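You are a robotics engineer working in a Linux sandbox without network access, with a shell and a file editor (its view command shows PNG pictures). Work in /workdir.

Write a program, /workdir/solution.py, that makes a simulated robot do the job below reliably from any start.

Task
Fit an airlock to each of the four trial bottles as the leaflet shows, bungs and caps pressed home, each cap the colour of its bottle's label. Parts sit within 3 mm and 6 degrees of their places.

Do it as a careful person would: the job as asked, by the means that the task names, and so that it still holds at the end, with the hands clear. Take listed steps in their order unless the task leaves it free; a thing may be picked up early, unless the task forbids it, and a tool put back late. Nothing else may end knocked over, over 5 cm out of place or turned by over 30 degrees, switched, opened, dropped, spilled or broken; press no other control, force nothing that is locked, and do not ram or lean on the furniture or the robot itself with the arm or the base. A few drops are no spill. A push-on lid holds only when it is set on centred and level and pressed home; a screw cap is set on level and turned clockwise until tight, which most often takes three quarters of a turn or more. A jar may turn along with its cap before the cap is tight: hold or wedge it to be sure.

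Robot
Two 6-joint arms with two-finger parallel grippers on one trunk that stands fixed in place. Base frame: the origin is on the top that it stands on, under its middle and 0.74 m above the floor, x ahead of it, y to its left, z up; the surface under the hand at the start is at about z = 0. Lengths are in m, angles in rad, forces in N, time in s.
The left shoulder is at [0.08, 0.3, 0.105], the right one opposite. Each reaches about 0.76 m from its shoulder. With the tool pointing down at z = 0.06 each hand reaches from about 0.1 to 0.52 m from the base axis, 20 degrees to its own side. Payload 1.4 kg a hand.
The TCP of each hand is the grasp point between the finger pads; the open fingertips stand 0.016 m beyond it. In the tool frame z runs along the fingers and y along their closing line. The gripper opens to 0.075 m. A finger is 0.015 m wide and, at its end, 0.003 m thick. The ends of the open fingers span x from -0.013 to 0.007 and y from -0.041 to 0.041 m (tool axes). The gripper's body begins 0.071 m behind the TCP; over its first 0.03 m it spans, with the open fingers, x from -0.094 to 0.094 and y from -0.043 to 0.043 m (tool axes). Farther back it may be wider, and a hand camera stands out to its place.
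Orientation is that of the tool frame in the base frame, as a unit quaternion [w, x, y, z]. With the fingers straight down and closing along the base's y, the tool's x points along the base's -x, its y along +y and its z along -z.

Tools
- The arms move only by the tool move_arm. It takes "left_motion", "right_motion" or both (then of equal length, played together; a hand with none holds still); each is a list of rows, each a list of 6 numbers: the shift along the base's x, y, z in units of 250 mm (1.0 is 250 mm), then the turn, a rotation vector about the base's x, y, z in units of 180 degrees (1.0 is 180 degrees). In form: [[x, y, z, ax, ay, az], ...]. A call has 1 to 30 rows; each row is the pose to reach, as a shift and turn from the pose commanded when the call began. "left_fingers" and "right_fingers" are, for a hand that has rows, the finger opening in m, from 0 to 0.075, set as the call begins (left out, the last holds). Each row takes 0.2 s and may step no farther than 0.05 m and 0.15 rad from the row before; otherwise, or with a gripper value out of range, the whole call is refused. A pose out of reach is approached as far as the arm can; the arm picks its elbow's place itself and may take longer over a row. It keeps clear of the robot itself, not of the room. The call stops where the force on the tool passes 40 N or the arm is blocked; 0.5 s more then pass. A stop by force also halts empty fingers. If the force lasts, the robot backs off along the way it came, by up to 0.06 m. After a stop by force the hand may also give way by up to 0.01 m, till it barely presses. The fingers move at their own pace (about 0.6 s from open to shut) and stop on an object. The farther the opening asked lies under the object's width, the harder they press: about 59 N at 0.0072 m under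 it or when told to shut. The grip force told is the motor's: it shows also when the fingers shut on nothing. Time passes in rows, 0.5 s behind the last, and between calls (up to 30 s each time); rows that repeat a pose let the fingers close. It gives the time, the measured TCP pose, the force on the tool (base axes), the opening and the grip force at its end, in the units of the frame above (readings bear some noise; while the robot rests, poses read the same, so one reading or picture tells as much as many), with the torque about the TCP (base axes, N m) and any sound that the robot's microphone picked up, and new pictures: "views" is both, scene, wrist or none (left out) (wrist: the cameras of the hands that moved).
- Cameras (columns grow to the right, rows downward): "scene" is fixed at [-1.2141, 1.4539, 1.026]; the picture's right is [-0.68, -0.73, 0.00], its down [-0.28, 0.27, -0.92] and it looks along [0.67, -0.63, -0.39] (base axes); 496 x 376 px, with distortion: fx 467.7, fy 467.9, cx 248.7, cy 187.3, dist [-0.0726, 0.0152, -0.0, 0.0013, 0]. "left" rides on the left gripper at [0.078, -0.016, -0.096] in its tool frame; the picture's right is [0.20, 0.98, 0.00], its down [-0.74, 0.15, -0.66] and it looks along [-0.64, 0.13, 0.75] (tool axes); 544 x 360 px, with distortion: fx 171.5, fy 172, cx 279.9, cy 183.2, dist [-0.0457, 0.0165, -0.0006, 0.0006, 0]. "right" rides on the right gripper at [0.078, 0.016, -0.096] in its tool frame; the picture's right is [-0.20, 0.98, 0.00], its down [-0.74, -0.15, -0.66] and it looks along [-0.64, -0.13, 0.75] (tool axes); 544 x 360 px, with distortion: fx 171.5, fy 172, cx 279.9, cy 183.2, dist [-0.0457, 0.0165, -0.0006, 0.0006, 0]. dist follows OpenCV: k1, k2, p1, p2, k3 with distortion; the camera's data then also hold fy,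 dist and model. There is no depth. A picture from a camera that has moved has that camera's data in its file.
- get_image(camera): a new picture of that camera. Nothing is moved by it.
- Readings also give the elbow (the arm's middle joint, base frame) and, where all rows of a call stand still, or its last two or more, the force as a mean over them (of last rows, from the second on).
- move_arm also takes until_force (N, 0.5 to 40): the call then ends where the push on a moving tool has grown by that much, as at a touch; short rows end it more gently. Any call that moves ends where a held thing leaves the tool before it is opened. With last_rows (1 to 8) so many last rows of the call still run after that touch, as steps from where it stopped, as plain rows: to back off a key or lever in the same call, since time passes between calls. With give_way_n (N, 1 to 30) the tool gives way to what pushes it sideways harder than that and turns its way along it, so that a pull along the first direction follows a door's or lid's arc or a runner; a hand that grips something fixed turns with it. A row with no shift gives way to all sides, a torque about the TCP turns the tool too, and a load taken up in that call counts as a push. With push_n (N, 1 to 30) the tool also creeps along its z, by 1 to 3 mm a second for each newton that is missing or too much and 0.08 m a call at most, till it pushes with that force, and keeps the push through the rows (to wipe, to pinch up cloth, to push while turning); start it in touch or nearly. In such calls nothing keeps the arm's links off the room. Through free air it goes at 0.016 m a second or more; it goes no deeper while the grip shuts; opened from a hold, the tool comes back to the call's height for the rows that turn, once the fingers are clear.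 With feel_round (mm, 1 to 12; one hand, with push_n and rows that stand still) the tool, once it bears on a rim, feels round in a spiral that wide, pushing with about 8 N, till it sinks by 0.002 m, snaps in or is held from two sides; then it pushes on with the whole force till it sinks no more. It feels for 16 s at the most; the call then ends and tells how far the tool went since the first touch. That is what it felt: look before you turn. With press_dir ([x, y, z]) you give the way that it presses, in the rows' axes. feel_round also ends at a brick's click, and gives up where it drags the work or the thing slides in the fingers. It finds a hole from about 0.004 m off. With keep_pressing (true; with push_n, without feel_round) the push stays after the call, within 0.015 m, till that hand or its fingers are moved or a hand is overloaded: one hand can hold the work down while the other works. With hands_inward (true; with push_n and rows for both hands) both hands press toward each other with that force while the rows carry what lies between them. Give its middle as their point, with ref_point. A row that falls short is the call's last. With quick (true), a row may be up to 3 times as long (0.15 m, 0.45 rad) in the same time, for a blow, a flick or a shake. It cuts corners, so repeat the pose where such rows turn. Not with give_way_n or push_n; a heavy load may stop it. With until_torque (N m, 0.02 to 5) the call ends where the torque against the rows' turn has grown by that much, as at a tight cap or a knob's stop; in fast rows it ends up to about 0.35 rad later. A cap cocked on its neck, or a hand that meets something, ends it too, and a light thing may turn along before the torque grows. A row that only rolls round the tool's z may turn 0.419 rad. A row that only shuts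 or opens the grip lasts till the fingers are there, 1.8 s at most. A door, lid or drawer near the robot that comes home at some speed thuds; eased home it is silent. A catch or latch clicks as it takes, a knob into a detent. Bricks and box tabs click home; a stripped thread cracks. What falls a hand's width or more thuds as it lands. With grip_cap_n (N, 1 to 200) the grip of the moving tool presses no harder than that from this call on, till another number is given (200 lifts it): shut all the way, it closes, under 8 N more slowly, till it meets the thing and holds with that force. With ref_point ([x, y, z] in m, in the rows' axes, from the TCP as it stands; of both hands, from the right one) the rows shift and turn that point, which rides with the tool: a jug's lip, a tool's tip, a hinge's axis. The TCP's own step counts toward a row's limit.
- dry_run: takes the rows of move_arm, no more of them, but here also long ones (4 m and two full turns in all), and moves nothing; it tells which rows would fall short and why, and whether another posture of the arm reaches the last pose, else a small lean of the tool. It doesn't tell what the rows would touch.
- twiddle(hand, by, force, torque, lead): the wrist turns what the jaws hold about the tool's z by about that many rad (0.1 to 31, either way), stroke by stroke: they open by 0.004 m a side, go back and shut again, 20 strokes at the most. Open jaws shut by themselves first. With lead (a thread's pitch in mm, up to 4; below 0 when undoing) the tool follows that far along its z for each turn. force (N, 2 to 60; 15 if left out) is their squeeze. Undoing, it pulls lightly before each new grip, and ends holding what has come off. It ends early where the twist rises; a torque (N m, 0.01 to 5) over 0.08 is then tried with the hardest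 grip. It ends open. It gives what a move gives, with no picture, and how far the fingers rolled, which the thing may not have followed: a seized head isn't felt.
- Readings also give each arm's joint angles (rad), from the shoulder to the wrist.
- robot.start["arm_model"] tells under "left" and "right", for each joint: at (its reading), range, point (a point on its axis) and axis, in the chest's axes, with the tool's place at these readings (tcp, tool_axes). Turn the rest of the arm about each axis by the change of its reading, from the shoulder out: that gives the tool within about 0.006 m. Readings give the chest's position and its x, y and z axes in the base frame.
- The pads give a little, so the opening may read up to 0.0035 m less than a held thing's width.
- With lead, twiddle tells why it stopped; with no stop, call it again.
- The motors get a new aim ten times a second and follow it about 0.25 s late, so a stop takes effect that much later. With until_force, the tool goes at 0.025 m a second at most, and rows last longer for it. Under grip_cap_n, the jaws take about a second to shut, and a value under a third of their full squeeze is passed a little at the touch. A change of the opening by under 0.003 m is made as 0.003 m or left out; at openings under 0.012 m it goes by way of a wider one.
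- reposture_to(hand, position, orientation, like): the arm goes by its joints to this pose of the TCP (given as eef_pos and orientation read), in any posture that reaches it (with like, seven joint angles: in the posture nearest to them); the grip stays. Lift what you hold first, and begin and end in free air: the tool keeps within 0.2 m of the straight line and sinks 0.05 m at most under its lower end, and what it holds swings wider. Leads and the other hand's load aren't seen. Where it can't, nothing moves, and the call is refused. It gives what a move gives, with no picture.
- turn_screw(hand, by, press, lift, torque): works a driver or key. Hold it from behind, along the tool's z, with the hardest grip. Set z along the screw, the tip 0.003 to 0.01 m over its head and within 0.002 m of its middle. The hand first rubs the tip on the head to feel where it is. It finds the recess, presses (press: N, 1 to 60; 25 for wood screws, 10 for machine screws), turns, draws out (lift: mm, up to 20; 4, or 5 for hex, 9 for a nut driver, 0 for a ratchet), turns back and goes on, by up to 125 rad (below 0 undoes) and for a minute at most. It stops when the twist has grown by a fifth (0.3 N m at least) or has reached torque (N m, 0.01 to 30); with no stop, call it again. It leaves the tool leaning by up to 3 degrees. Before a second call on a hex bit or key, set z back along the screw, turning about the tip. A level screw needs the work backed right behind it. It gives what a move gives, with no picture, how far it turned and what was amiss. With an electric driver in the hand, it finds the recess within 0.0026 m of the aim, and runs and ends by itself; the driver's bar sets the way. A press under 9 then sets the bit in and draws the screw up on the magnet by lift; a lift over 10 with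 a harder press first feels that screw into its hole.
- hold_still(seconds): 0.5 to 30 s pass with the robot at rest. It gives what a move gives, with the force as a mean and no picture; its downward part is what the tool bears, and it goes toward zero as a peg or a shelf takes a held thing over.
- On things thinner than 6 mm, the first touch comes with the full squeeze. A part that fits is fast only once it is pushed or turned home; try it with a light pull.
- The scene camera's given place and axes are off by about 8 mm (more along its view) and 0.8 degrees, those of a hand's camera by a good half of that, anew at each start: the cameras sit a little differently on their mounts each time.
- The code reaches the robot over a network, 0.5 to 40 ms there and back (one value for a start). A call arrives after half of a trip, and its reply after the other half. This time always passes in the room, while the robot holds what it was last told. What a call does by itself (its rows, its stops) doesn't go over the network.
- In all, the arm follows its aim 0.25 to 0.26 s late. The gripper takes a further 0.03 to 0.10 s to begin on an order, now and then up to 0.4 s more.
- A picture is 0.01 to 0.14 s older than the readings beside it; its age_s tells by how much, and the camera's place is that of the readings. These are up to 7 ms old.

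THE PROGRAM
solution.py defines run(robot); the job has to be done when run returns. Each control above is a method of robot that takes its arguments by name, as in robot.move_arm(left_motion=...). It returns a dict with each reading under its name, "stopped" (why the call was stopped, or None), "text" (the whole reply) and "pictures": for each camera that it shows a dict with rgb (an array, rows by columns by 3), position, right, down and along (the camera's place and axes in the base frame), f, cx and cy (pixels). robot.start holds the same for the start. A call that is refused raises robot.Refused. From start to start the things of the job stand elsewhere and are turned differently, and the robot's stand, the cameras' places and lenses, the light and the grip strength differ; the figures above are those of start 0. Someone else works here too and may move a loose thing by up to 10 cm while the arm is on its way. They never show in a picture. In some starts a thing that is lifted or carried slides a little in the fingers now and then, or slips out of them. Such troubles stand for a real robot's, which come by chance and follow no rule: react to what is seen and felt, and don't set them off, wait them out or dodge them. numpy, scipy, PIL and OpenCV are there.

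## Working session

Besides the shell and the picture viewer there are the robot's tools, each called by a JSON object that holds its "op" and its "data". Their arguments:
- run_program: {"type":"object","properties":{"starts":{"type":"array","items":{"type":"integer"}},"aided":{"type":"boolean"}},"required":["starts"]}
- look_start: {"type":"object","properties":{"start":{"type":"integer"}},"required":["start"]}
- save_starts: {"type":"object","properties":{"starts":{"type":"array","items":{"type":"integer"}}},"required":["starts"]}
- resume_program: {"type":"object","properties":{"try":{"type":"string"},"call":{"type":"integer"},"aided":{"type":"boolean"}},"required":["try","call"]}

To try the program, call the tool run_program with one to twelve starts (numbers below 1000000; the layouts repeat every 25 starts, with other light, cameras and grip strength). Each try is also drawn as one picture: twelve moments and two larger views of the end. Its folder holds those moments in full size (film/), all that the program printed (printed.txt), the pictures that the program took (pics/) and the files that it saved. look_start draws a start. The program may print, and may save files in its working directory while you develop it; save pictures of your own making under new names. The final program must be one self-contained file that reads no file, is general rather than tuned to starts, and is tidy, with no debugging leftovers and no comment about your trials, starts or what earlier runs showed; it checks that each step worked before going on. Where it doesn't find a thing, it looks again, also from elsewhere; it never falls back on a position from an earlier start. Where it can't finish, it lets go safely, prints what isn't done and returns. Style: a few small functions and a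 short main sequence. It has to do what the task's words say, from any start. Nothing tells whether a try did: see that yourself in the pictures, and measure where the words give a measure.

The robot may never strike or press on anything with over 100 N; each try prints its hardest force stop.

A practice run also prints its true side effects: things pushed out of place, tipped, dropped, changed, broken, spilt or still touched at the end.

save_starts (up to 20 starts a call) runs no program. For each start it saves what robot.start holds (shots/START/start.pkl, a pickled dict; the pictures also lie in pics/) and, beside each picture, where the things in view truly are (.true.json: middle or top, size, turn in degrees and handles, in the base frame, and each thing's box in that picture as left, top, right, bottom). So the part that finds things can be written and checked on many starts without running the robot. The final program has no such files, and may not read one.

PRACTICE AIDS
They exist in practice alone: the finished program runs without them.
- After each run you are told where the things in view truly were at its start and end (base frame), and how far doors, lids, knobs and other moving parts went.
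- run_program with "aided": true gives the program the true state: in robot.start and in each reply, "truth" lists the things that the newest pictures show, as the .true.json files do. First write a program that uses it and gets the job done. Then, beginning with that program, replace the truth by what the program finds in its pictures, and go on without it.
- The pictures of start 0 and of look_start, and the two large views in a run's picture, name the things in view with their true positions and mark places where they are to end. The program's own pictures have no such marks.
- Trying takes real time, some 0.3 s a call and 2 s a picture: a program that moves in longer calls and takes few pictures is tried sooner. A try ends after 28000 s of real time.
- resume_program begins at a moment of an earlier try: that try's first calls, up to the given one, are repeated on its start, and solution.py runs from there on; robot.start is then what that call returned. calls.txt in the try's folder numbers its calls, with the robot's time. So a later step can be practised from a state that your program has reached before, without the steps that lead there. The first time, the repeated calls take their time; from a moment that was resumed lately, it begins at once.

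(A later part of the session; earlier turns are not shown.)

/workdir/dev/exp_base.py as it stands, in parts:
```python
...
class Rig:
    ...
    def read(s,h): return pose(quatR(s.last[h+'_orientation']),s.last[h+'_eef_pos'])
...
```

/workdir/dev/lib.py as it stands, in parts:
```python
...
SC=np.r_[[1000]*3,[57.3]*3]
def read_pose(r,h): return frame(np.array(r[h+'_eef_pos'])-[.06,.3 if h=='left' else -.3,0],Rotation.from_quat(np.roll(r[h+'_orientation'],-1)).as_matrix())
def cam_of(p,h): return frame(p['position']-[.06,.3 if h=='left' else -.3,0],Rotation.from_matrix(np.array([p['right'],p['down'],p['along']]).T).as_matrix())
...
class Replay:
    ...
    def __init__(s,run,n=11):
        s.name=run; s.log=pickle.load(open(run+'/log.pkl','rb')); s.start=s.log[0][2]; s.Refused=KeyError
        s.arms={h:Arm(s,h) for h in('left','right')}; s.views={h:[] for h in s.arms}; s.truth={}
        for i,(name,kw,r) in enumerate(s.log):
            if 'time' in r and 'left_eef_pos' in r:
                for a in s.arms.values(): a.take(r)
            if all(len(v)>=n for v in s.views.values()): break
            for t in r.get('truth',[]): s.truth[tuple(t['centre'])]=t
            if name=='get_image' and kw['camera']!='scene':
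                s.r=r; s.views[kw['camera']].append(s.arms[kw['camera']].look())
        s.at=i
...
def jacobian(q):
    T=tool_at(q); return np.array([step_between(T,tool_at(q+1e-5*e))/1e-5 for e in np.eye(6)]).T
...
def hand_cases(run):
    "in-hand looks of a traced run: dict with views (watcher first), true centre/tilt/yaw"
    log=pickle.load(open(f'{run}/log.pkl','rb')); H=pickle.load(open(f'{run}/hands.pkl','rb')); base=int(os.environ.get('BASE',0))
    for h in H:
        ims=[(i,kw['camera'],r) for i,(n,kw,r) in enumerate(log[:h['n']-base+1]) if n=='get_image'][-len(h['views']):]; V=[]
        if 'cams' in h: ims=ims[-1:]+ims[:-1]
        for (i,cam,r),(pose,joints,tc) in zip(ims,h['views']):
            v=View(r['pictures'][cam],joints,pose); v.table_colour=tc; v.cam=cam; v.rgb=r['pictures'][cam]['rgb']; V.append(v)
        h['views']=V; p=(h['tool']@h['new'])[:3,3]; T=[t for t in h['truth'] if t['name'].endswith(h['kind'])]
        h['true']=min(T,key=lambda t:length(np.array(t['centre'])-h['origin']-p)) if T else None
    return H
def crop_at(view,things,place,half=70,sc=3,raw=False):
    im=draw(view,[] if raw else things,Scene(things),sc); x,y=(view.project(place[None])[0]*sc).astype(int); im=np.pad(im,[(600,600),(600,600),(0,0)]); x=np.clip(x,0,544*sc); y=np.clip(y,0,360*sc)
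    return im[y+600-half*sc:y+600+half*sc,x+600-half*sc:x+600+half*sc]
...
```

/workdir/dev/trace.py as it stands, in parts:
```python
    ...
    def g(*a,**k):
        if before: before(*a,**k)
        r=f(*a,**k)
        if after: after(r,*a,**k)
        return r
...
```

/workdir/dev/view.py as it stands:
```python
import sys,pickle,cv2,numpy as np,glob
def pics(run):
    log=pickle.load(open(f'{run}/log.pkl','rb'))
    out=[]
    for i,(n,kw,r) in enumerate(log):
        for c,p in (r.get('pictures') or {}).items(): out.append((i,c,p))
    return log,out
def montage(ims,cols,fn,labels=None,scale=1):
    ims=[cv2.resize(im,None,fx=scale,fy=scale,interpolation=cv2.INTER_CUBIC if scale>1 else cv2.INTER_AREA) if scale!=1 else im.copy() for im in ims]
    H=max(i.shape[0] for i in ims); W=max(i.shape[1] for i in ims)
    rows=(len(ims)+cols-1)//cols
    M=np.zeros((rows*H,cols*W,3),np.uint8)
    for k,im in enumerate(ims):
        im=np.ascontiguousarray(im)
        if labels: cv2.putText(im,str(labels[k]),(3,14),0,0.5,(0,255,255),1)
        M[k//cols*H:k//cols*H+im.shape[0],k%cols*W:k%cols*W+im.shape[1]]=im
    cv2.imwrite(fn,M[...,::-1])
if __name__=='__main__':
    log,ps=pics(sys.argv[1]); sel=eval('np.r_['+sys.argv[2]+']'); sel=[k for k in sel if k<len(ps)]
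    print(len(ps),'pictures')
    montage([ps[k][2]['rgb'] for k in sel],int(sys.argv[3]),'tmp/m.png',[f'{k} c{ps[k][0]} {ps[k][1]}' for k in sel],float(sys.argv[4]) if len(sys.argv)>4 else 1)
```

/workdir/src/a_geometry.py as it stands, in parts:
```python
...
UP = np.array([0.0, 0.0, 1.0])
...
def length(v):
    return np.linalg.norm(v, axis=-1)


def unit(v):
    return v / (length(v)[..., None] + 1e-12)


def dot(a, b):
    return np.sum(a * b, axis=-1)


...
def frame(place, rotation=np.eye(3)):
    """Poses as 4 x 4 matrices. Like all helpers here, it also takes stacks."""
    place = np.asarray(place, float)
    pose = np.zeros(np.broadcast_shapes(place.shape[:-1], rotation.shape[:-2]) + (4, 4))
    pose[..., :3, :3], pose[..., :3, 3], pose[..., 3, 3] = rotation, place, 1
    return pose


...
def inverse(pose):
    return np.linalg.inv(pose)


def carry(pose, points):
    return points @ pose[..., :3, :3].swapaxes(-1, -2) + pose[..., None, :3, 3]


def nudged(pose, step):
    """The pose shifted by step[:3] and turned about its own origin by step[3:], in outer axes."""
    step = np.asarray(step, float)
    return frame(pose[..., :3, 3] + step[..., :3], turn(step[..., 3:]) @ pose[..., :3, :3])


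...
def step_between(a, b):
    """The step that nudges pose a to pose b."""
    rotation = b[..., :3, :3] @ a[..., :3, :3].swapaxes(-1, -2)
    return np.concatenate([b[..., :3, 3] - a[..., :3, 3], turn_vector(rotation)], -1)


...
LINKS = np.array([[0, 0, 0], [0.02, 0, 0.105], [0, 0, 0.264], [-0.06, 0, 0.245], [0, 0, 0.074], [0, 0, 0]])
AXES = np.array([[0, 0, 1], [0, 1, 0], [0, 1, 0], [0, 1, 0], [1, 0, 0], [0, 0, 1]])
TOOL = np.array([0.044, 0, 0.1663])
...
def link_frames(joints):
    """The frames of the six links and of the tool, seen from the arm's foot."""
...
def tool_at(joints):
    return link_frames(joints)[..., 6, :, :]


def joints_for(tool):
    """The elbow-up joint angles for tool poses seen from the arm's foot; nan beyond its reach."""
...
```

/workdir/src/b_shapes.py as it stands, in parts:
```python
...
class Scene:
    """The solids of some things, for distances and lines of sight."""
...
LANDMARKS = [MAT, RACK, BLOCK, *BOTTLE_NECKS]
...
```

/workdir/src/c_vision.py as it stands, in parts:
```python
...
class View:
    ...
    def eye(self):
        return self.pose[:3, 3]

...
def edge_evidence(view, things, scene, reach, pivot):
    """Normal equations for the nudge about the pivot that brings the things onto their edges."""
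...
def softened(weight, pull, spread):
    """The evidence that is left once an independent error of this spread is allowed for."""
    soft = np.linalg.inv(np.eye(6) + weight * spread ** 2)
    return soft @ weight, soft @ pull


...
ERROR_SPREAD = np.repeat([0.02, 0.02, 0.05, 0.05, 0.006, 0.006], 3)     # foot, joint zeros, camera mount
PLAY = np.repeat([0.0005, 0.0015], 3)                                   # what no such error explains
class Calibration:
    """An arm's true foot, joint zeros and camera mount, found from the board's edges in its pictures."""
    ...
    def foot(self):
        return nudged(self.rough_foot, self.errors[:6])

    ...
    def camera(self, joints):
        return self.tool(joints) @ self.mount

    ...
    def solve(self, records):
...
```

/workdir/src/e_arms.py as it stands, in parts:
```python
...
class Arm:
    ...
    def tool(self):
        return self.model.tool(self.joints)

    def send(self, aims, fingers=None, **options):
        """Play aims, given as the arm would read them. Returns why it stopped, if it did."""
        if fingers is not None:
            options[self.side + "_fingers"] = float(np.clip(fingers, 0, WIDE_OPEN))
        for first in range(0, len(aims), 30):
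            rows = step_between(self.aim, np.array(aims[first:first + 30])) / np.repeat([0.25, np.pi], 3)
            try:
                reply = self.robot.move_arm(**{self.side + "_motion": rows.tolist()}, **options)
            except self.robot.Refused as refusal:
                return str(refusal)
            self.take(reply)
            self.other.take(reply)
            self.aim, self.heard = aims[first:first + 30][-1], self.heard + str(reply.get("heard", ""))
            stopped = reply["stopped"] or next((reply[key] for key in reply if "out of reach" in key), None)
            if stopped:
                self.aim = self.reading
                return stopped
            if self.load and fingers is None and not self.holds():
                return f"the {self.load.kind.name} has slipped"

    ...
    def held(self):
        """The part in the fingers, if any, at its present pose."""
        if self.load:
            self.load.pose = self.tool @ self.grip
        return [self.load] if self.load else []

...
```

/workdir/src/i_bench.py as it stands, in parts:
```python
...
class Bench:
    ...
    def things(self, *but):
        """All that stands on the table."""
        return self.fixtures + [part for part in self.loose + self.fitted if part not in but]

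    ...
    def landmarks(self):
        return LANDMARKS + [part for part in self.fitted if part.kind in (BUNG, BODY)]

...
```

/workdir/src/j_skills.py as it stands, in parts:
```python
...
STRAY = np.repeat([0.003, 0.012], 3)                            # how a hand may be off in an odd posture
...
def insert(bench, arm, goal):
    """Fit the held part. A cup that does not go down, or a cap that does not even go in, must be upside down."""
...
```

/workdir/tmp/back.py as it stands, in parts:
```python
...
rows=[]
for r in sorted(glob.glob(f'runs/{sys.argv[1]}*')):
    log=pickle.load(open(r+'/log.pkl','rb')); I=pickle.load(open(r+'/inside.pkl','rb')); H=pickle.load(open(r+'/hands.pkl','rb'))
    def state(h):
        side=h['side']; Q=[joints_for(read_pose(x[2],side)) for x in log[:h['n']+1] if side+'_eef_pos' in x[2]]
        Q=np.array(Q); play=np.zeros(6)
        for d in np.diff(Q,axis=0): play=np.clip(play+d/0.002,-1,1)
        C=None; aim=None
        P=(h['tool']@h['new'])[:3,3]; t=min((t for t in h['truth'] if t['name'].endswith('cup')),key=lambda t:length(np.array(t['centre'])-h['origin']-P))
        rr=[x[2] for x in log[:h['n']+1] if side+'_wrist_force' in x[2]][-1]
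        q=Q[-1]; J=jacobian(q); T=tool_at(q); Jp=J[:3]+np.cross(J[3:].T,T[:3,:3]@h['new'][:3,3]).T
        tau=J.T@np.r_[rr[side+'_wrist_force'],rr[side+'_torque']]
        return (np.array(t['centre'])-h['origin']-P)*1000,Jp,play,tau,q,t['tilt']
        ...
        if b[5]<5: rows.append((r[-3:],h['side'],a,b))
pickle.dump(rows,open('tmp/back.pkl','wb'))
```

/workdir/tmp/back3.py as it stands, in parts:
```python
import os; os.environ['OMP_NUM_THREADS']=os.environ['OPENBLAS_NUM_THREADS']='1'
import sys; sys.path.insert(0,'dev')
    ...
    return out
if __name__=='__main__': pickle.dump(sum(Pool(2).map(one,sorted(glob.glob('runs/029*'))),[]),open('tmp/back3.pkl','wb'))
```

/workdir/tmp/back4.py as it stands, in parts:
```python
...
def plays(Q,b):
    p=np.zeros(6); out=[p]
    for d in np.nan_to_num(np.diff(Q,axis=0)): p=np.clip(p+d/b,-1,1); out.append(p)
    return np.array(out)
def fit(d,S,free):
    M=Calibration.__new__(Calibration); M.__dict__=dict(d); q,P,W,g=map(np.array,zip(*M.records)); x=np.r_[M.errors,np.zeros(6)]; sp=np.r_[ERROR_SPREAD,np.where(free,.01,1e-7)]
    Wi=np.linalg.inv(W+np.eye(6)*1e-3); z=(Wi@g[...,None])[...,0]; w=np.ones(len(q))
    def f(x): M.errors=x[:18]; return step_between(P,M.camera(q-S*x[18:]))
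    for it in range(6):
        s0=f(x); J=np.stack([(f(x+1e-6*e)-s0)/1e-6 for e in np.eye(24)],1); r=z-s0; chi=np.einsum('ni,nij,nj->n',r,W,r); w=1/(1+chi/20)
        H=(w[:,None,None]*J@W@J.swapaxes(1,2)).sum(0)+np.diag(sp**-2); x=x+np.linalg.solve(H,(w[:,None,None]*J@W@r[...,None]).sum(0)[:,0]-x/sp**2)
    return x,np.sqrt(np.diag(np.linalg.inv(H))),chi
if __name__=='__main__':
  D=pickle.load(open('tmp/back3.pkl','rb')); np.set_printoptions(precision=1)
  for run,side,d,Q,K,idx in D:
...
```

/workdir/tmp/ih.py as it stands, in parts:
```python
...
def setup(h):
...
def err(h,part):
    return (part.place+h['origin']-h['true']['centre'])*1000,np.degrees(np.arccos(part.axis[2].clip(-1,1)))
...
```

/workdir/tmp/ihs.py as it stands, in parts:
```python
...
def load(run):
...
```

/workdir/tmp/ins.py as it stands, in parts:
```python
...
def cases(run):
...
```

```bash
cd /workdir && export PYTHONPATH=dev:$PYTHONPATH; cat > tmp/back5.py <<'E'
import os; os.environ['OMP_NUM_THREADS']=os.environ['OPENBLAS_NUM_THREADS']='1'
import sys; sys.path.insert(0,'dev')
from lib import *
def history(log,side):
    "per call: motor joints, commanded joints (last row), all rows' joints"
    cmd=read_pose(log[0][2],side); out=[]; q=None
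    for n,kw,r in log:
        rows=[]
        if side+'_motion' in kw:
            R=nudged(cmd,np.array(kw[side+'_motion'])*np.repeat([.25,np.pi],3)); cmd=R[-1]; rows=joints_for(R)
            if r['stopped'] or any('out of reach' in k for k in r): cmd=read_pose(r,side)
        if side+'_eef_pos' in r: q=joints_for(read_pose(r,side)); F=np.r_[r[side+'_wrist_force'],r[side+'_torque']]
        out.append((q,joints_for(cmd),rows,F))
    return out
rows=[]
for r in sorted(glob.glob(f'runs/{sys.argv[1]}*')):
    log=pickle.load(open(r+'/log.pkl','rb')); I=pickle.load(open(r+'/inside.pkl','rb')); H=pickle.load(open(r+'/hands.pkl','rb')); Y={s:history(log,s) for s in('left','right')}
    def state(h):
        P=(h['tool']@h['new'])[:3,3]; t=min((t for t in h['truth'] if t['name'].endswith('cup')),key=lambda t:length(np.array(t['centre'])-h['origin']-P))
        y=Y[h['side']][:h['n']+1]; q=y[-1][0]; J=jacobian(q); T=tool_at(q); Jp=J[:3]+np.cross(J[3:].T,T[:3,:3]@h['new'][:3,3]).T
        return dict(e=(np.array(t['centre'])-h['origin']-P)*1000,J=Jp,hist=y[-25:],tilt=t['tilt'],n=h['n'])
    for h in I:
        a,b=state([x for x in H if x['n']<h['n']][-1]),state(h)
        if b['tilt']<5: rows.append((r[-3:],h['side'],a,b))
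pickle.dump(rows,open('tmp/back.pkl','wb'))
E
python3 tmp/back5.py 029; cat > tmp/back2.py <<'E'
import pickle,numpy as np
np.set_printoptions(precision=2,suppress=True,linewidth=190)
R=pickle.load(open('tmp/back.pkl','rb'))
d=np.array([b['e']-a['e'] for _,_,a,b in R]); print(len(d),d.mean(0),d.std(0))
def play(b):
    def f(s):
        p=np.zeros(6)
        for d in np.diff([h[0] for h in s['hist']],axis=0): p=np.clip(p+d/b,-1,1)
        return p
    return f
lag=lambda s:(s['hist'][-1][1]-s['hist'][-1][0])*100
def fit(nm,*fs,cols=[0],const=False):
    A=np.concatenate([np.hstack([(b['J']*f(b)-a['J']*f(a))[:,cols] for f in fs]+[np.eye(3)]*const) for *_,a,b in R]); x=np.linalg.lstsq(A,d.ravel(),rcond=None)[0]; res=(d.ravel()-A@x).reshape(-1,3)
    print(nm,x,'+-',res.std()*np.sqrt(np.diag(np.linalg.inv(A.T@A))),res.mean(0),res.std(0))
if __name__=='__main__':
  for b in (.0003,.001,.0015,.0025,.004): fit(f'play {b}',play(b),const=True)
  fit('lag',lag,const=True); fit('both',play(.0015),lag,const=True); fit('lag6',lag,cols=list(range(6)))
  fit('play6',play(.0015),cols=list(range(6)))
  for n,s,a,b in R[:16]:
    Q=np.array([h[0][0] for h in b['hist']]); k=b['n']-a['n']; t=a['J'][:,0]; print(n,'%.1f'%((b['e']-a['e'])@t/(t@t)),'pre',np.array([x for x in np.diff([h[0][0] for h in a['hist']]) if abs(x)>1e-4][-2:])*1000,'post',(Q[-k:-2]-Q[-k-1])*1000,'lag %.1f %.1f'%(lag(a)[0]*10,lag(b)[0]*10))
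E
python3 tmp/back2.py
```

```text
45 [-1.08 -0.06 -0.42] [0.89 0.63 0.5 ]
play 0.0003 [-0.83 -0.89 -0.2  -0.42] +- [0.21 0.11 0.1  0.1 ] [ 0. -0.  0.] [0.81 0.62 0.5 ]
play 0.001 [-1.12 -0.81 -0.27 -0.42] +- [0.21 0.11 0.1  0.09] [-0. -0.  0.] [0.76 0.6  0.5 ]
play 0.0015 [-1.38 -0.75 -0.32 -0.42] +- [0.22 0.1  0.1  0.09] [-0.  0.  0.] [0.71 0.6  0.5 ]
play 0.0025 [-1.8  -0.66 -0.41 -0.42] +- [0.23 0.1  0.1  0.09] [-0. -0. -0.] [0.62 0.6  0.5 ]
play 0.004 [-1.77 -0.72 -0.35 -0.42] +- [0.26 0.1  0.1  0.09] [0. 0. 0.] [0.67 0.61 0.5 ]
lag [-1.84 -0.95 -0.14 -0.42] +- [0.69 0.11 0.11 0.1 ] [-0. -0. -0.] [0.83 0.65 0.5 ]
both [-1.31 -0.79 -0.71 -0.35 -0.42] +- [0.23 0.65 0.11 0.1  0.09] [-0.  0.  0.] [0.69 0.61 0.5 ]
lag6 [-5.8   0.55  1.62 -0.4  -2.57  6.88] +- [0.84 0.43 0.54 0.59 1.22 3.21] [-0.51 -0.19 -0.22] [0.81 0.67 0.56]
play6 [-2.26  0.05  0.41 -1.15 -1.84 -2.58] +- [0.23 0.25 0.32 0.35 0.62 1.37] [-0.47 -0.33 -0.31] [0.68 0.65 0.53]
101 5.5 pre [ 44.29 145.76] post [-3.78 -5.46 -4.09 -5.89 -5.55] lag -1.0 -2.8
101 2.7 pre [239.03   0.19] post [ 1.76  0.74  2.7  -0.16  1.85  1.02] lag 4.8 -1.1
101 5.0 pre [931.95   0.83] post [11.4   9.15  9.16  9.39  9.86  8.59 10.3  11.15  9.04] lag 3.2 -2.7
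101 0.0 pre [159.19  -0.11] post [12.17 11.35 12.18 11.95 10.69 10.75 11.74 14.68 14.11 12.38 12.82] lag 2.2 0.4
102 5.2 pre [170.64   0.96] post [-2.91 -3.83 -1.94  3.23  2.55  0.29  2.21  4.47  4.79 -0.05 -5.01] lag -1.2 2.4
102 2.5 pre [436.    -0.49] post [2.15 3.84 0.75 3.36 7.25 4.85 0.82 3.29 7.94 5.36 2.91] lag 3.2 2.0
102 3.7 pre [321.92   0.67] post [ 1.02 -3.65 -4.36 -3.78 -3.43 -3.28 -3.56] lag 5.0 -1.0
102 1.9 pre [482.02   0.28] post [ -5.29  -4.76  -6.62 -10.35  -7.45  -8.71  -6.25  -9.55  -8.  ] lag 3.1 0.5
103 -1.3 pre [-89.86  -0.32] post [-3.86 -1.17 -2.15 -2.1  -1.98 -1.36] lag -4.0 -0.5
103 3.6 pre [345.62  -1.37] post [ 9.82  9.76 12.52 13.67 11.19  9.01 11.46 11.17 10.91] lag -0.8 1.0
103 2.7 pre [552.87   0.93] post [-4.17 -6.79 -6.91 -8.31 -7.41 -7.95 -7.87 -7.67 -8.97] lag 1.1 -0.8
103 2.0 pre [540.1    0.28] post [3.02 2.73 3.67 4.06 0.98 2.59 1.66 2.76] lag 1.4 -0.0
104 0.3 pre [-0.24  0.12] post [ 9.63  8.05  9.39 12.18 13.61 13.56 11.17] lag 1.0 -5.8
104 1.9 pre [69.15  0.35] post [23.54 29.51 25.32 27.67 28.98 26.68] lag -0.9 -2.8
104 0.5 pre [517.6  -0.4] post [-6.36 -4.44 -8.38 -7.94 -8.23 -6.16 -8.83 -7.39] lag -1.1 1.0
104 1.5 pre [400.73   1.11] post [ 9.92 11.9   8.16  9.13  9.99  8.39 10.21 11.78  9.13] lag 4.1 -1.7
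```

```bash
cd /workdir && export PYTHONPATH=dev:$PYTHONPATH; cat > tmp/back6.py <<'E'
import sys; sys.path.insert(0,'dev')
from lib import *
np.set_printoptions(precision=1,suppress=True,linewidth=190,formatter={'float':lambda x:'%5.1f'%x})
R=pickle.load(open('tmp/back.pkl','rb'))
for n,s,a,b in R[4:7]+R[9:11]:
    H=b['hist'][-(b['n']-a['n']):-2]; q=H[-1][0]; print(n)
    for h,p in zip(H[1:],H):
        if len(h[2])==5: print('  tip',b['J']@(h[0]-q)*1000,'dcmd',(h[1]-p[1])*1000,'dq',(h[0]-p[0])*1000,'lag',(h[1]-h[0])*1000)
E
python3 tmp/back6.py
```

```text
102
  tip [  1.8   2.9  38.5] dcmd [  2.2  -1.8   0.7  -5.8   5.2  -0.8] dq [ -0.9   4.0 -10.0  -0.2  -2.2  -4.3] lag [  4.6 -14.5  18.8 -14.2   8.0  -2.9]
  tip [  2.0   1.9  37.7] dcmd [  2.9  -4.9   8.5  -5.6   7.1   2.7] dq [  1.9  -8.0  13.4 -10.9   7.0  -4.1] lag [  5.7 -11.4  13.9  -8.9   8.0   3.9]
  tip [  0.6   1.7  36.2] dcmd [  1.4   1.5  -2.1   3.1   1.4   6.0] dq [  5.2  -3.1   7.9   1.0   5.8  11.6] lag [  1.9  -6.9   3.9  -6.7   3.6  -1.7]
  tip [  2.0   2.5  38.3] dcmd [ -2.8   3.9  -8.3   2.2  -3.3  -3.3] dq [ -0.7   6.3 -12.3   3.3   1.3  -1.9] lag [ -0.2  -9.3   7.9  -7.8  -1.0  -3.1]
  tip [ -0.9   0.2   0.7] dcmd [ -1.2  -3.3   8.8  -4.4  -1.4   0.6] dq [  2.3  -7.1  14.2  -7.0   2.9   3.5] lag [ -2.1  -8.5   9.4  -8.0  -4.1  -3.4]
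  tip [ -1.0   0.2   0.4] dcmd [ -2.8   3.1  -4.3   2.0  -3.5  -2.3] dq [  0.3  -0.6   1.7  -0.9   0.2   0.3] lag [ -5.2  -4.8   3.4  -5.1  -7.8  -6.1]
  tip [ -0.2   1.0   1.3] dcmd [ -3.1   3.6  -5.6   2.8  -3.6  -2.6] dq [ -4.8   8.1 -12.6   6.8  -7.4   0.3] lag [ -3.4  -9.3  10.4  -9.2  -4.0  -9.0]
  tip [  0.0   0.0   0.0] dcmd [  0.8  -2.9   4.4  -2.7   2.3  -2.9] dq [ -5.0  -2.7   6.7  -4.3  -4.2  -3.7] lag [  2.4  -9.5   8.0  -7.6   2.5  -8.1]
102
  tip [  1.4   3.9  37.6] dcmd [  0.8  -7.0   8.5  -9.0   4.0   3.2] dq [  1.7  -6.9  11.7 -14.0   2.1   0.1] lag [  3.3  -4.1   2.8  -3.7   4.8   2.4]
  tip [  2.2   3.0  38.2] dcmd [ -0.5  -1.4  -0.9   2.2   2.3   3.2] dq [ -3.1  -1.8   0.3  -1.2   0.2  -1.8] lag [  5.8  -3.7   1.6  -0.3   6.8   7.4]
  tip [  1.8   3.1  39.1] dcmd [  1.9   0.0  -1.2   3.2   2.1   4.7] dq [  2.6  -3.3   1.2  -0.3   3.8   5.0] lag [  5.2  -0.5  -0.8   3.2   5.2   7.0]
  tip [ -0.6  -0.6   1.8] dcmd [ -0.7  -1.8   3.7  -5.2  -3.6  -3.5] dq [ -4.0 -10.9  12.5 -13.6  -8.9  -9.2] lag [  4.5  -0.6   3.4  -1.9   3.7   4.9]
  tip [ -1.0   0.1   2.9] dcmd [  2.7   7.3  -7.1   6.7   4.2   4.5] dq [  2.5   3.3  -8.1   6.0   1.3   2.4] lag [  4.8   3.4   4.4  -1.2   6.6   6.9]
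  tip [ -1.1   0.1  -1.3] dcmd [  0.7   4.6  -0.7   1.9   3.2   2.6] dq [  4.7  13.7  -1.6   9.1  10.4   8.0] lag [  0.8  -5.7   5.3  -8.4  -0.6   1.4]
  tip [ -0.5   0.6   2.2] dcmd [ -3.0  -6.4   0.7  -5.4  -5.1  -3.9] dq [ -2.6  -6.7  -3.4  -4.7  -4.0  -1.7] lag [  0.4  -5.4   9.5  -9.1  -1.7  -0.7]
  tip [  0.0   0.0   0.0] dcmd [ -0.9  -1.0   3.4  -1.6  -1.9  -2.5] dq [ -2.4  -4.1  13.4 -10.1  -0.7  -0.3] lag [  2.0  -2.3  -0.6  -0.7  -2.9  -2.9]
102
  tip [  2.3   4.5  35.7] dcmd [ -4.4  -8.1   2.8   1.6  -2.3  -0.1] dq [ -4.7  -4.3  -0.9   2.5  -2.7  -0.3] lag [ -0.3 -13.2  11.1  -9.1  -1.7  -1.7]
  tip [  1.6   3.1  36.9] dcmd [ -0.7  -4.7   3.6  -0.4  -0.1   0.1] dq [ -0.7  -6.7   3.2   1.8  -1.8  -0.6] lag [ -0.2 -11.2  11.5 -11.2  -0.1  -1.0]
  tip [  2.0   3.7  36.8] dcmd [ -0.1   0.6   1.2  -1.9   1.3   0.5] dq [  0.6   1.5  -0.6  -1.9   2.3   1.7] lag [ -0.9 -12.1  13.2 -11.2  -1.1  -2.2]
  tip [ -0.3   0.1   0.5] dcmd [ -0.1 -25.9  97.3 -70.3  -0.3  -0.4] dq [  0.2 -27.4  97.6 -71.6  -1.2   0.2] lag [ -1.0  -6.5   4.4  -5.6  -0.1  -2.7]
  tip [  0.0   0.0   0.0] dcmd [ -0.2   0.0   5.9  -3.5   0.9  -0.6] dq [ -0.3   1.0   0.6  -0.2   1.2  -0.3] lag [ -1.0  -7.4   9.7  -8.8  -0.3  -3.0]
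103
  tip [  2.8   3.3  36.5] dcmd [  1.1  -5.2   3.3  -3.1   5.7   1.6] dq [ -0.1  -2.6   3.9  -1.3  -0.8  -1.3] lag [  1.6  -5.1   1.1  -5.3   5.6   0.1]
  tip [  4.5   2.9  38.8] dcmd [  1.2  -3.1   0.2  -2.1   6.4   2.6] dq [  2.8  -1.0  -8.2   1.2  15.0   3.3] lag [  0.0  -7.2   9.4  -8.6  -3.1  -0.5]
  tip [  3.6   2.6  36.6] dcmd [ -1.1  -2.3   6.7  -3.1  -5.7   0.1] dq [  1.2  -2.1   9.7  -3.8   0.9   1.3] lag [ -2.2  -7.4   6.4  -7.9  -9.7  -1.7]
  tip [  3.5   3.1  37.6] dcmd [ -2.0  -0.6  -1.0  -0.1  -6.4  -0.9] dq [ -2.5  -0.8  -0.3  -1.7  -8.1  -0.6] lag [ -1.7  -7.1   5.8  -6.3  -8.1  -2.1]
  tip [ -0.7   0.0   0.7] dcmd [ -0.1  -7.0  16.6 -10.7   1.3  -2.2] dq [ -0.3  -6.3  13.7  -6.8  -2.8  -2.6] lag [  0.6  -5.8   8.1 -11.2   2.0  -3.6]
  tip [  0.0   0.0   0.0] dcmd [  0.2  -0.6   2.3  -3.2   3.3   0.3] dq [ -0.3  -1.2   4.6  -5.1   1.9  -0.4] lag [  1.0  -5.2   5.9  -9.2   3.4  -2.9]
103
  tip [  2.4   5.9  38.5] dcmd [ -2.9  -6.2  -0.2   0.3  -5.4  -0.3] dq [ -2.6  -9.8   6.5  -5.5  -6.7  -0.1] lag [ -2.7  -4.4   0.7  -4.2  -1.8   1.9]
  tip [  2.0   4.8  38.8] dcmd [ -0.8   1.6  -5.2   4.7  -0.1  -0.3] dq [ -0.1  -1.1  -1.3   5.3   0.8   2.3] lag [ -3.4  -1.7  -3.2  -4.9  -2.7  -0.7]
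  tip [  3.3   6.4  38.4] dcmd [ -0.7   2.4  -4.2   0.4  -0.8  -2.1] dq [ -1.4  12.5 -16.6   7.3  -0.8   0.2] lag [ -2.7 -11.8   9.2 -11.7  -2.7  -3.0]
  tip [  3.0   5.8  40.5] dcmd [  0.4  -7.5   8.9  -5.3  -0.1  -2.3] dq [  0.9  -2.1  -4.4   4.5   1.9  -0.8] lag [ -3.2 -17.2  22.5 -21.6  -4.7  -4.4]
  tip [ -0.3  -0.7   0.2] dcmd [  0.3  -3.9   6.0  -3.5  -0.2  -1.7] dq [  0.2  -5.8   8.1  -2.3   0.1   0.2] lag [ -2.2 -12.6  16.0 -20.8  -3.5  -7.7]
  tip [  0.0   0.0   0.0] dcmd [  0.1   1.5  -1.5  -1.1  -0.3  -1.5] dq [ -1.3  -3.9   8.4 -10.4  -3.8  -1.2] lag [ -0.8  -7.3   6.0 -11.5   0.0  -7.9]
```

```bash
cd /workdir && export PYTHONPATH=dev:$PYTHONPATH; cat > tmp/ins2.py <<'E'
import sys; sys.path.insert(0,'tmp')
from ins import *
def cam_fit(b,arm,v,spread,marks):
    v=copy(v); v.pose=arm.tool@arm.model.mount; p0=v.pose; part=arm.held()[0]; pivot=frame(part.place); st=np.zeros(6); S=Scene(b.things()+[part]); t=np.diag(spread**-2)
    for reach in (4,3,2,2):
        w,p=softened(*edge_evidence(v,marks(b,part),S,reach,part.place),PLAY/2); st+=np.linalg.solve(w+t,-p-t@st); v.pose=nudged(pivot,st)@inverse(pivot)@p0
    return st[:3]*1000
def one(run):
    cv2.setNumThreads(1); out=[]
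    for h in cases(run):
        row=[]
        for x in (h['hover'],h):
            b,arm,V=setup(x); arm.grip=h['new']; e=-err(x,arm.held()[0])[0]
            row.append([e]+[cam_fit(b,arm,V[0],*o) for o in OPT])
        if h['true']['tilt']<5: out.append(row)
    return out
near=lambda b,p:[t for t in b.landmarks() if t not in LANDMARKS[:3]]
OPT=[(STRAY,lambda b,p:b.landmarks()),(STRAY*np.repeat([.4,.3],3),lambda b,p:b.landmarks()),(STRAY*np.repeat([.4,.3],3),near)]
if __name__=='__main__':
    R=np.array(sum(Pool(2).map(one,[os.path.basename(r) for r in sorted(glob.glob('runs/029*'))]),[])); d=R[:,1]-R[:,0]
    print('truth drift',d[:,0].mean(0),d[:,0].std(0))
    for k in range(1,R.shape[2]):
        print('drift resid',(d[:,0]-d[:,k]).mean(0),(d[:,0]-d[:,k]).std(0),'| hover',(R[:,0,0]-R[:,0,k]).mean(0),(R[:,0,0]-R[:,0,k]).std(0),'| release',(R[:,1,0]-R[:,1,k]).mean(0),(R[:,1,0]-R[:,1,k]).std(0))
E
python3 tmp/ins2.py
```

```text
truth drift [-1.08 -0.06 -0.42] [0.89 0.63 0.5 ]
drift resid [-0.76 -0.11 -0.08] [0.94 0.83 0.75] | hover [ 0.41  0.27 -0.19] [0.55 0.72 0.68] | release [-0.35  0.16 -0.27] [0.87 0.82 0.76]
drift resid [-0.8  -0.11 -0.12] [0.85 0.71 0.59] | hover [ 0.41  0.29 -0.16] [0.52 0.72 0.65] | release [-0.38  0.18 -0.29] [0.88 0.73 0.7 ]
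drift resid [-0.7  -0.08 -0.2 ] [0.85 0.74 0.58] | hover [ 0.31  0.24 -0.05] [0.53 0.71 0.68] | release [-0.39  0.15 -0.25] [0.87 0.75 0.7 ]
```

```bash
cd /workdir && export PYTHONPATH=dev:$PYTHONPATH; cat > tmp/ins3.py <<'E'
import sys; sys.path.insert(0,'tmp')
from ins2 import *
def one(run):
    cv2.setNumThreads(1); out=[]; ims=[]
    for h in cases(run):
        row=[]
        for x in (h['hover'],h):
            b,arm,V=setup(x); arm.grip=h['new']; e=-err(x,arm.held()[0])[0]; w=unit((arm.held()[0].place-V[0].eye)*[1,1,0]); A=np.array([w,np.cross(UP,w),UP])
            row.append([A@e,A@cam_fit(b,arm,V[0],*OPT[1])]); ims.append(crop_at(V[0],b.landmarks()+[arm.load],arm.load.place-.02*UP,70,3))
        if h['true']['tilt']<5: out.append(row)
    return out,ims
if __name__=='__main__':
    O=Pool(2).map(one,[os.path.basename(r) for r in sorted(glob.glob('runs/029*'))]); R=np.array(sum([o[0] for o in O],[])); d=R[:,1]-R[:,0]
    print('along sight, across, up: truth drift',d[:,0].mean(0),d[:,0].std(0),'seen',d[:,1].mean(0),d[:,1].std(0),'corr',[np.corrcoef(d[:,0,i],d[:,1,i])[0,1].round(2) for i in range(3)])
    print(np.c_[d[:12,0],d[:12,1]].round(1))
    montage(O[1][1][:6],3,'tmp/m.png',None,1)
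E
python3 tmp/ins3.py
```

```text
along sight, across, up: truth drift [-0.92  0.45 -0.42] [0.82 0.8  0.5 ] seen [-0.09  0.24 -0.3 ] [0.57 0.49 0.46] corr [np.float64(0.18), np.float64(0.73), np.float64(0.23)]
[[-1.   1.6 -0.4 -0.5  0.6 -0.2]
 [-0.2  1.6 -0.5 -1.   0.7 -0.1]
 [-2.2  0.8 -0.7 -0.2  0.  -1. ]
 [-0.4 -0.  -0.4 -0.5  0.4  0.3]
 [-1.6  0.6 -0.3 -0.4  0.   0.4]
 [-1.5 -0.2 -0.1 -0.2  0.1  0.4]
 [-2.2  0.1  0.1 -0.3  0.3  0.2]
 [-0.5  0.7  0.7 -0.5  0.2  0.1]
 [-0.8 -0.  -0.4 -0.  -0.1 -0.6]
 [-0.5  1.9 -0.1  1.1  1.6 -0.8]
 [-2.1 -0.  -0.3 -0.3  0.8 -1. ]
 [-1.3  0.  -0.1  1.  -0.7 -0.6]]
```

View /workdir/tmp/m.png

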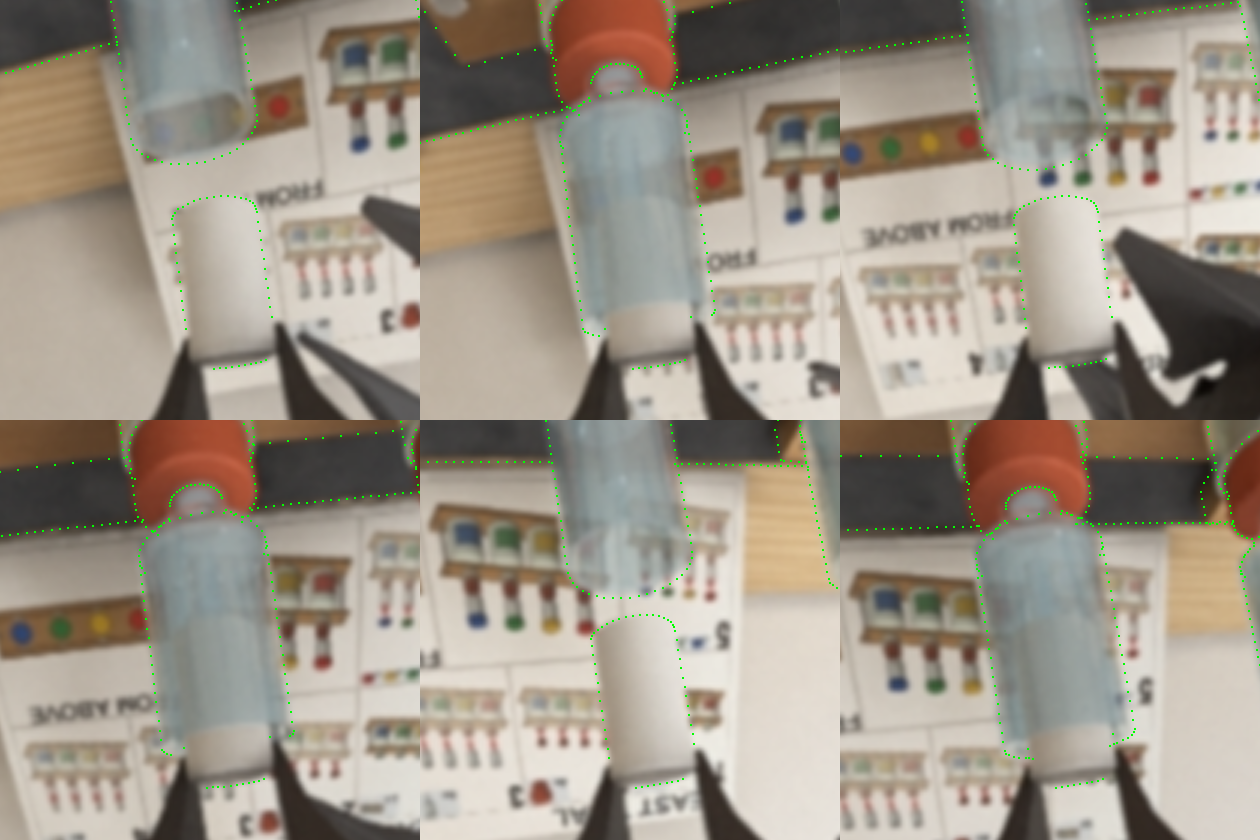

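```bash
cd /workdir && export PYTHONPATH=dev:$PYTHONPATH; cat > tmp/back7.py <<'E'
import sys; sys.path.insert(0,'dev')
from lib import *
exec(open('tmp/back5.py').read().split('rows=[]\nfor')[0])
out={}
for r in sorted(glob.glob(f'runs/{sys.argv[1]}*')):
    log=pickle.load(open(r+'/log.pkl','rb')); I=pickle.load(open(r+'/inside.pkl','rb')); H=pickle.load(open(r+'/hands.pkl','rb')); Y={s:history(log,s) for s in('left','right')}
    for tag,L in (('hover',H),('release',I)):
      for h in L:
        P=(h['tool']@h['new'])[:3,3]; t=min((t for t in h['truth'] if t['name'].endswith(h['kind'])),key=lambda t:length(np.array(t['centre'])-h['origin']-P))
        y=Y[h['side']][:h['n']+1]; q=y[-1][0]; J=jacobian(q); T=tool_at(q); Jp=J[:3]+np.cross(J[3:].T,T[:3,:3]@h['new'][:3,3]).T; p=0
        for d in np.nan_to_num(np.diff([x[0][0] for x in y])): p=np.clip(p+d/.002,-1,1)
        e=(np.array(t['centre'])-h['origin']-P)*1000+Jp[:,0]*p*1.8*(sys.argv[1]<'030'); w=unit(Jp[:,0]); A=np.array([np.cross(w,UP),w,UP]); lag=(y[-1][1]-q)*1000
        if length(e)<5: out.setdefault((h['kind'],tag),[]).append(np.r_[A@e,P[2]*1000,lag[1:4]])
for k,v in out.items(): v=np.array(v); print(k,len(v),'radial,tang,z,height,lag',v.mean(0),v.std(0)[:3],'corr rad~lag',[np.corrcoef(v[:,0],v[:,i])[0,1].round(2) for i in (4,5,6)])
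E
python3 tmp/back7.py 029
```

```text
('bung', 'hover') 49 radial,tang,z,height,lag [ -0.39   0.01  -0.28 180.58   1.15  -2.    -0.72] [0.84 0.98 0.97] corr rad~lag [np.float64(-0.06), np.float64(-0.05), np.float64(0.06)]
('body', 'hover') 56 radial,tang,z,height,lag [ -0.04   0.41  -0.68 226.71  -0.09  -0.22  -0.61] [1.13 1.73 0.98] corr rad~lag [np.float64(0.22), np.float64(-0.05), np.float64(-0.24)]
('cup', 'hover') 48 radial,tang,z,height,lag [  0.67   0.28   0.08 269.76   4.54  -3.42   1.12] [0.78 0.85 0.78] corr rad~lag [np.float64(0.13), np.float64(-0.16), np.float64(0.03)]
('cap', 'hover') 56 radial,tang,z,height,lag [  0.42   0.15  -0.38 255.29   4.41  -4.89   3.64] [0.74 0.66 0.57] corr rad~lag [np.float64(-0.27), np.float64(0.21), np.float64(-0.1)]
('cup', 'release') 48 radial,tang,z,height,lag [ -0.09   0.59  -0.28 218.72  -2.43   3.61  -4.12] [0.83 0.93 0.81] corr rad~lag [np.float64(-0.02), np.float64(0.03), np.float64(-0.19)]
```

```bash
cd /workdir && export PYTHONPATH=dev:$PYTHONPATH; cat > tmp/back8.py <<'E'
import os; os.environ['OMP_NUM_THREADS']=os.environ['OPENBLAS_NUM_THREADS']='1'
import sys; sys.path.insert(0,'tmp')
from back4 import *
import lib
L0=LINKS.copy(); T0=TOOL.copy()
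MASS=[(1,[0,0,.132],1.2),(2,[-.06,0,.12],.9),(3,[-.03,0,.04],.4),(4,[0,0,0],.4),(5,[0,0,.07],.8)]
def gravity(q):
    F=link_frames(q); ax=(F[...,:6,:3,:3]@AXES[...,None])[...,0]; tau=np.zeros(q.shape)
    for i,c,m in MASS:
        p=carry(F[:,i],np.array([c],float))[:,0]
        for j in range(i+1): tau[:,j]+=dot(ax[:,j],np.cross(p-F[:,j,:3,3],[0,0,-9.81*m]))
    return tau
NAMES=['b%d'%i for i in range(1,7)]+['g%d'%i for i in range(2,7)]+['s%d'%i for i in range(1,7)]+['l1x','l2z','l3z','l4z','l4x','l1y']
def build(D):
    out=[]
    for run,side,d,Q,K,idx in D:
        M=Calibration.__new__(Calibration); M.__dict__=dict(d); q,P,W,g=map(np.array,zip(*M.records)); S=plays(Q,.002)[K]; G=gravity(q)
        z=(np.linalg.inv(W+np.eye(6)*1e-3)@g[...,None])[...,0]; e0=M.errors.copy()
        def f(x):
            M.errors=e0+x[:18]; y=x[18:]; lib.LINKS[:]=L0; lib.LINKS[1,0]+=y[17]; lib.LINKS[2,2]+=y[18]; lib.LINKS[3,2]+=y[19]; lib.LINKS[4,2]+=y[20]; lib.LINKS[4,0]+=y[21]; lib.LINKS[1,1]+=y[22]
            r=step_between(P,M.camera(q-S*y[:6]+G*np.r_[0,y[6:11]]+(q-q.mean(0))*y[11:17])); lib.LINKS[:]=L0; return r
        n=18+len(NAMES); s0=f(np.zeros(n)); J=np.stack([(f(1e-6*e)-s0)/1e-6 for e in np.eye(n)],1); out.append((J,W,z-s0,e0))
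    return out
def pooled(S,names):
    k=[NAMES.index(n) for n in names]; cols=list(range(18))+[18+i for i in k]; X=[np.zeros(len(cols)) for _ in S]
    for it in range(4):
        A=np.eye(len(k))/.02**2; b=np.zeros(len(k)); keep=[]; chis=[]
        for (J,W,r,e0),x in zip(S,X):
            J=J[:,cols]; res=r-x@J; chi=np.einsum('ni,nij,nj->n',res,W,res); chis.append(chi); w=(1/(1+chi/20))[:,None,None]
            H=(w*J@W@J.swapaxes(1,2)).sum(0); g=(w*J@W@r[...,None]).sum(0)[:,0]; H[:18,:18]+=np.diag(ERROR_SPREAD**-2); g[:18]-=e0/ERROR_SPREAD**2
            I=np.linalg.inv(H[:18,:18]); A+=H[18:,18:]-H[18:,:18]@I@H[:18,18:]; b+=g[18:]-H[18:,:18]@I@g[:18]; keep.append((I,g[:18],H[:18,18:]))
        y=np.linalg.solve(A,b); X=[np.r_[I@(g-B@y),y] for I,g,B in keep]
    c=np.concatenate(chis); print('cost %.0f med %.2f'%(20*np.log(1+c/20).sum(),np.median(c)),*[f'{n} {v*1000:.2f}({s*1000:.2f})' for n,v,s in zip(names,y,np.sqrt(np.diag(np.linalg.inv(A))))]); return X
if __name__=='__main__':
    S=build(pickle.load(open('tmp/back3.pkl','rb'))); B=['b1','b4','b5','b6']
    for names in ([],['b1'],B,B+['g2'],B+['g3'],B+['g4'],B+NAMES[6:11],B+NAMES[11:17],B+NAMES[17:],B+NAMES[6:]): pooled(S,names)
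E
python3 tmp/back8.py
```

```text
cost 4002 med 3.48
cost 3629 med 3.13 b1 1.34(0.07)
cost 3556 med 2.97 b1 1.45(0.07) b4 0.30(0.07) b5 0.51(0.08) b6 0.37(0.08)
cost 3453 med 2.86 b1 1.35(0.07) b4 0.36(0.07) b5 0.53(0.08) b6 0.35(0.08) g2 0.25(0.02)
cost 3505 med 2.92 b1 1.46(0.07) b4 0.13(0.07) b5 0.57(0.08) b6 0.37(0.08) g3 0.95(0.13)
cost 3514 med 2.89 b1 1.46(0.07) b4 0.13(0.07) b5 0.56(0.08) b6 0.38(0.08) g4 1.25(0.18)
cost 3321 med 2.73 b1 1.33(0.07) b4 0.10(0.07) b5 0.37(0.09) b6 0.35(0.08) g2 0.29(0.02) g3 0.84(0.16) g4 1.18(0.22) g5 3.34(0.47) g6 0.00(20.00)
cost 3385 med 2.84 b1 1.44(0.07) b4 0.23(0.07) b5 0.35(0.09) b6 0.22(0.09) s1 0.38(0.14) s2 2.28(0.25) s3 0.35(0.20) s4 -1.69(0.25) s5 -1.07(0.20) s6 -0.25(0.09)
cost 3479 med 2.82 b1 1.41(0.07) b4 0.24(0.07) b5 0.57(0.08) b6 0.37(0.08) l1x -0.53(0.12) l2z 0.42(0.07) l3z 0.43(0.11) l4z -0.11(0.09) l4x 0.31(0.08) l1y 0.03(0.05)
cost 3258 med 2.66 b1 1.42(0.07) b4 0.09(0.07) b5 0.35(0.09) b6 0.24(0.09) g2 0.12(0.32) g3 0.87(0.31) g4 1.76(0.55) g5 4.07(1.49) g6 0.00(20.00) s1 0.35(0.15) s2 1.93(2.60) s3 0.32(0.75) s4 0.14(0.65) s5 0.44(0.64) s6 -0.23(0.09) l1x 0.14(0.22) l2z 0.36(0.19) l3z 0.09(0.22) l4z 0.39(0.14) l4x 0.24(0.12) l1y 0.03(0.05)
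```

```bash
cd /workdir && export PYTHONPATH=dev:$PYTHONPATH; cat > tmp/back9.py <<'E'
import sys; sys.path.insert(0,'tmp')
from back8 import *
D=pickle.load(open('tmp/back3.pkl','rb')); S=build(D); B=['b1']; C=[]
for (run,side,d,Q,K,idx) in D:
    r='runs/029_start'+run; P=plays(Q,.002)
    for tag,f in (('hover','hands'),('release','inside')):
        for h in pickle.load(open(f'{r}/{f}.pkl','rb')):
            if h['side']!=side: continue
            k=np.searchsorted(idx,h['n'],'right')-1; p=(h['tool']@h['new'])[:3,3]; t=min((t for t in h['truth'] if t['name'].endswith(h['kind'])),key=lambda t:length(np.array(t['centre'])-h['origin']-p))
            C.append(((h['kind'],tag),run,side,Q[k],P[k],inverse(h['mount'])@h['new'],np.array(t['centre'])-h['origin']))
def check(names):
    X=pooled(S,names); out={}
    for (run,side,d,Q,K,idx),x in zip(D,X):
        M=Calibration.__new__(Calibration); M.__dict__=dict(d); M.errors=M.errors+x[:18]; y=np.zeros(len(NAMES)); y[[NAMES.index(n) for n in names]]=x[18:]
        lib.LINKS[:]=L0; lib.LINKS[1,0]+=y[17]; lib.LINKS[2,2]+=y[18]; lib.LINKS[3,2]+=y[19]; lib.LINKS[4,2]+=y[20]; lib.LINKS[4,0]+=y[21]; lib.LINKS[1,1]+=y[22]
        for key,r,s,q,p,g,t in C:
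            if (r,s)==(run,side):
                e=(t-(M.camera(q-p*y[:6]+gravity(q[None])[0]*np.r_[0,y[6:11]])@g)[:3,3])*1000; w=unit((t-M.foot[:3,3])*[1,1,0])
                if length(e)<5: out.setdefault(key,[]).append(np.array([w,np.cross(UP,w),UP])@e)
        lib.LINKS[:]=L0
    print(*[f'{k[0]} {k[1][0]} {np.mean(v,0).round(1)}{np.std(v,0).round(1)}' for k,v in sorted(out.items())],sep=' | ')
for names in ([],B,B+NAMES[6:10],B+NAMES[6:10]+NAMES[17:]): check(names)
E
python3 tmp/back9.py
```

```text
cost 4002 med 3.48
body h [-0.   0.6 -0.6][0.9 1.7 0.9] | bung h [-0.6  0.2 -0.4][0.9 1.  0.8] | cap h [ 0.4 -0.3 -0.4][0.7 0.8 0.6] | cup h [ 0.5 -0.2  0.1][0.8 0.9 0.8] | cup r [-0.2  0.7 -0.2][0.8 0.8 0.8]
cost 3629 med 3.13 b1 1.34(0.07)
body h [-0.   0.4 -0.5][1.  1.7 0.8] | bung h [-0.5  0.2 -0.3][0.9 0.9 0.8] | cap h [ 0.4 -0.3 -0.3][0.8 0.6 0.5] | cup h [ 0.5 -0.2  0.1][0.8 0.8 0.8] | cup r [-0.1  0.3 -0.2][0.8 0.8 0.8]
cost 3358 med 2.86 b1 1.24(0.07) g2 0.29(0.02) g3 0.87(0.15) g4 1.21(0.21) g5 4.17(0.43)
body h [-0.   0.4 -0.6][1.  1.6 0.8] | bung h [-0.5  0.1 -0.3][0.9 0.9 0.8] | cap h [ 0.5 -0.3 -0.4][0.8 0.6 0.5] | cup h [ 0.5 -0.1 -0. ][0.8 0.8 0.7] | cup r [-0.1  0.4 -0.1][0.8 0.8 0.8]
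cost 3307 med 2.80 b1 1.27(0.07) g2 0.34(0.03) g3 0.79(0.19) g4 1.58(0.24) g5 4.13(0.46) l1x 0.17(0.13) l2z 0.43(0.07) l3z 0.13(0.11) l4z 0.33(0.11) l4x 0.20(0.10) l1y 0.02(0.05)
body h [-0.1  0.4 -0.6][1.  1.6 0.7] | bung h [-0.6  0.1 -0.3][0.9 0.9 0.8] | cap h [ 0.4 -0.2 -0.4][0.8 0.6 0.5] | cup h [ 0.4 -0.1 -0. ][0.8 0.8 0.8] | cup r [-0.1  0.4 -0.2][0.8 0.8 0.8]
```

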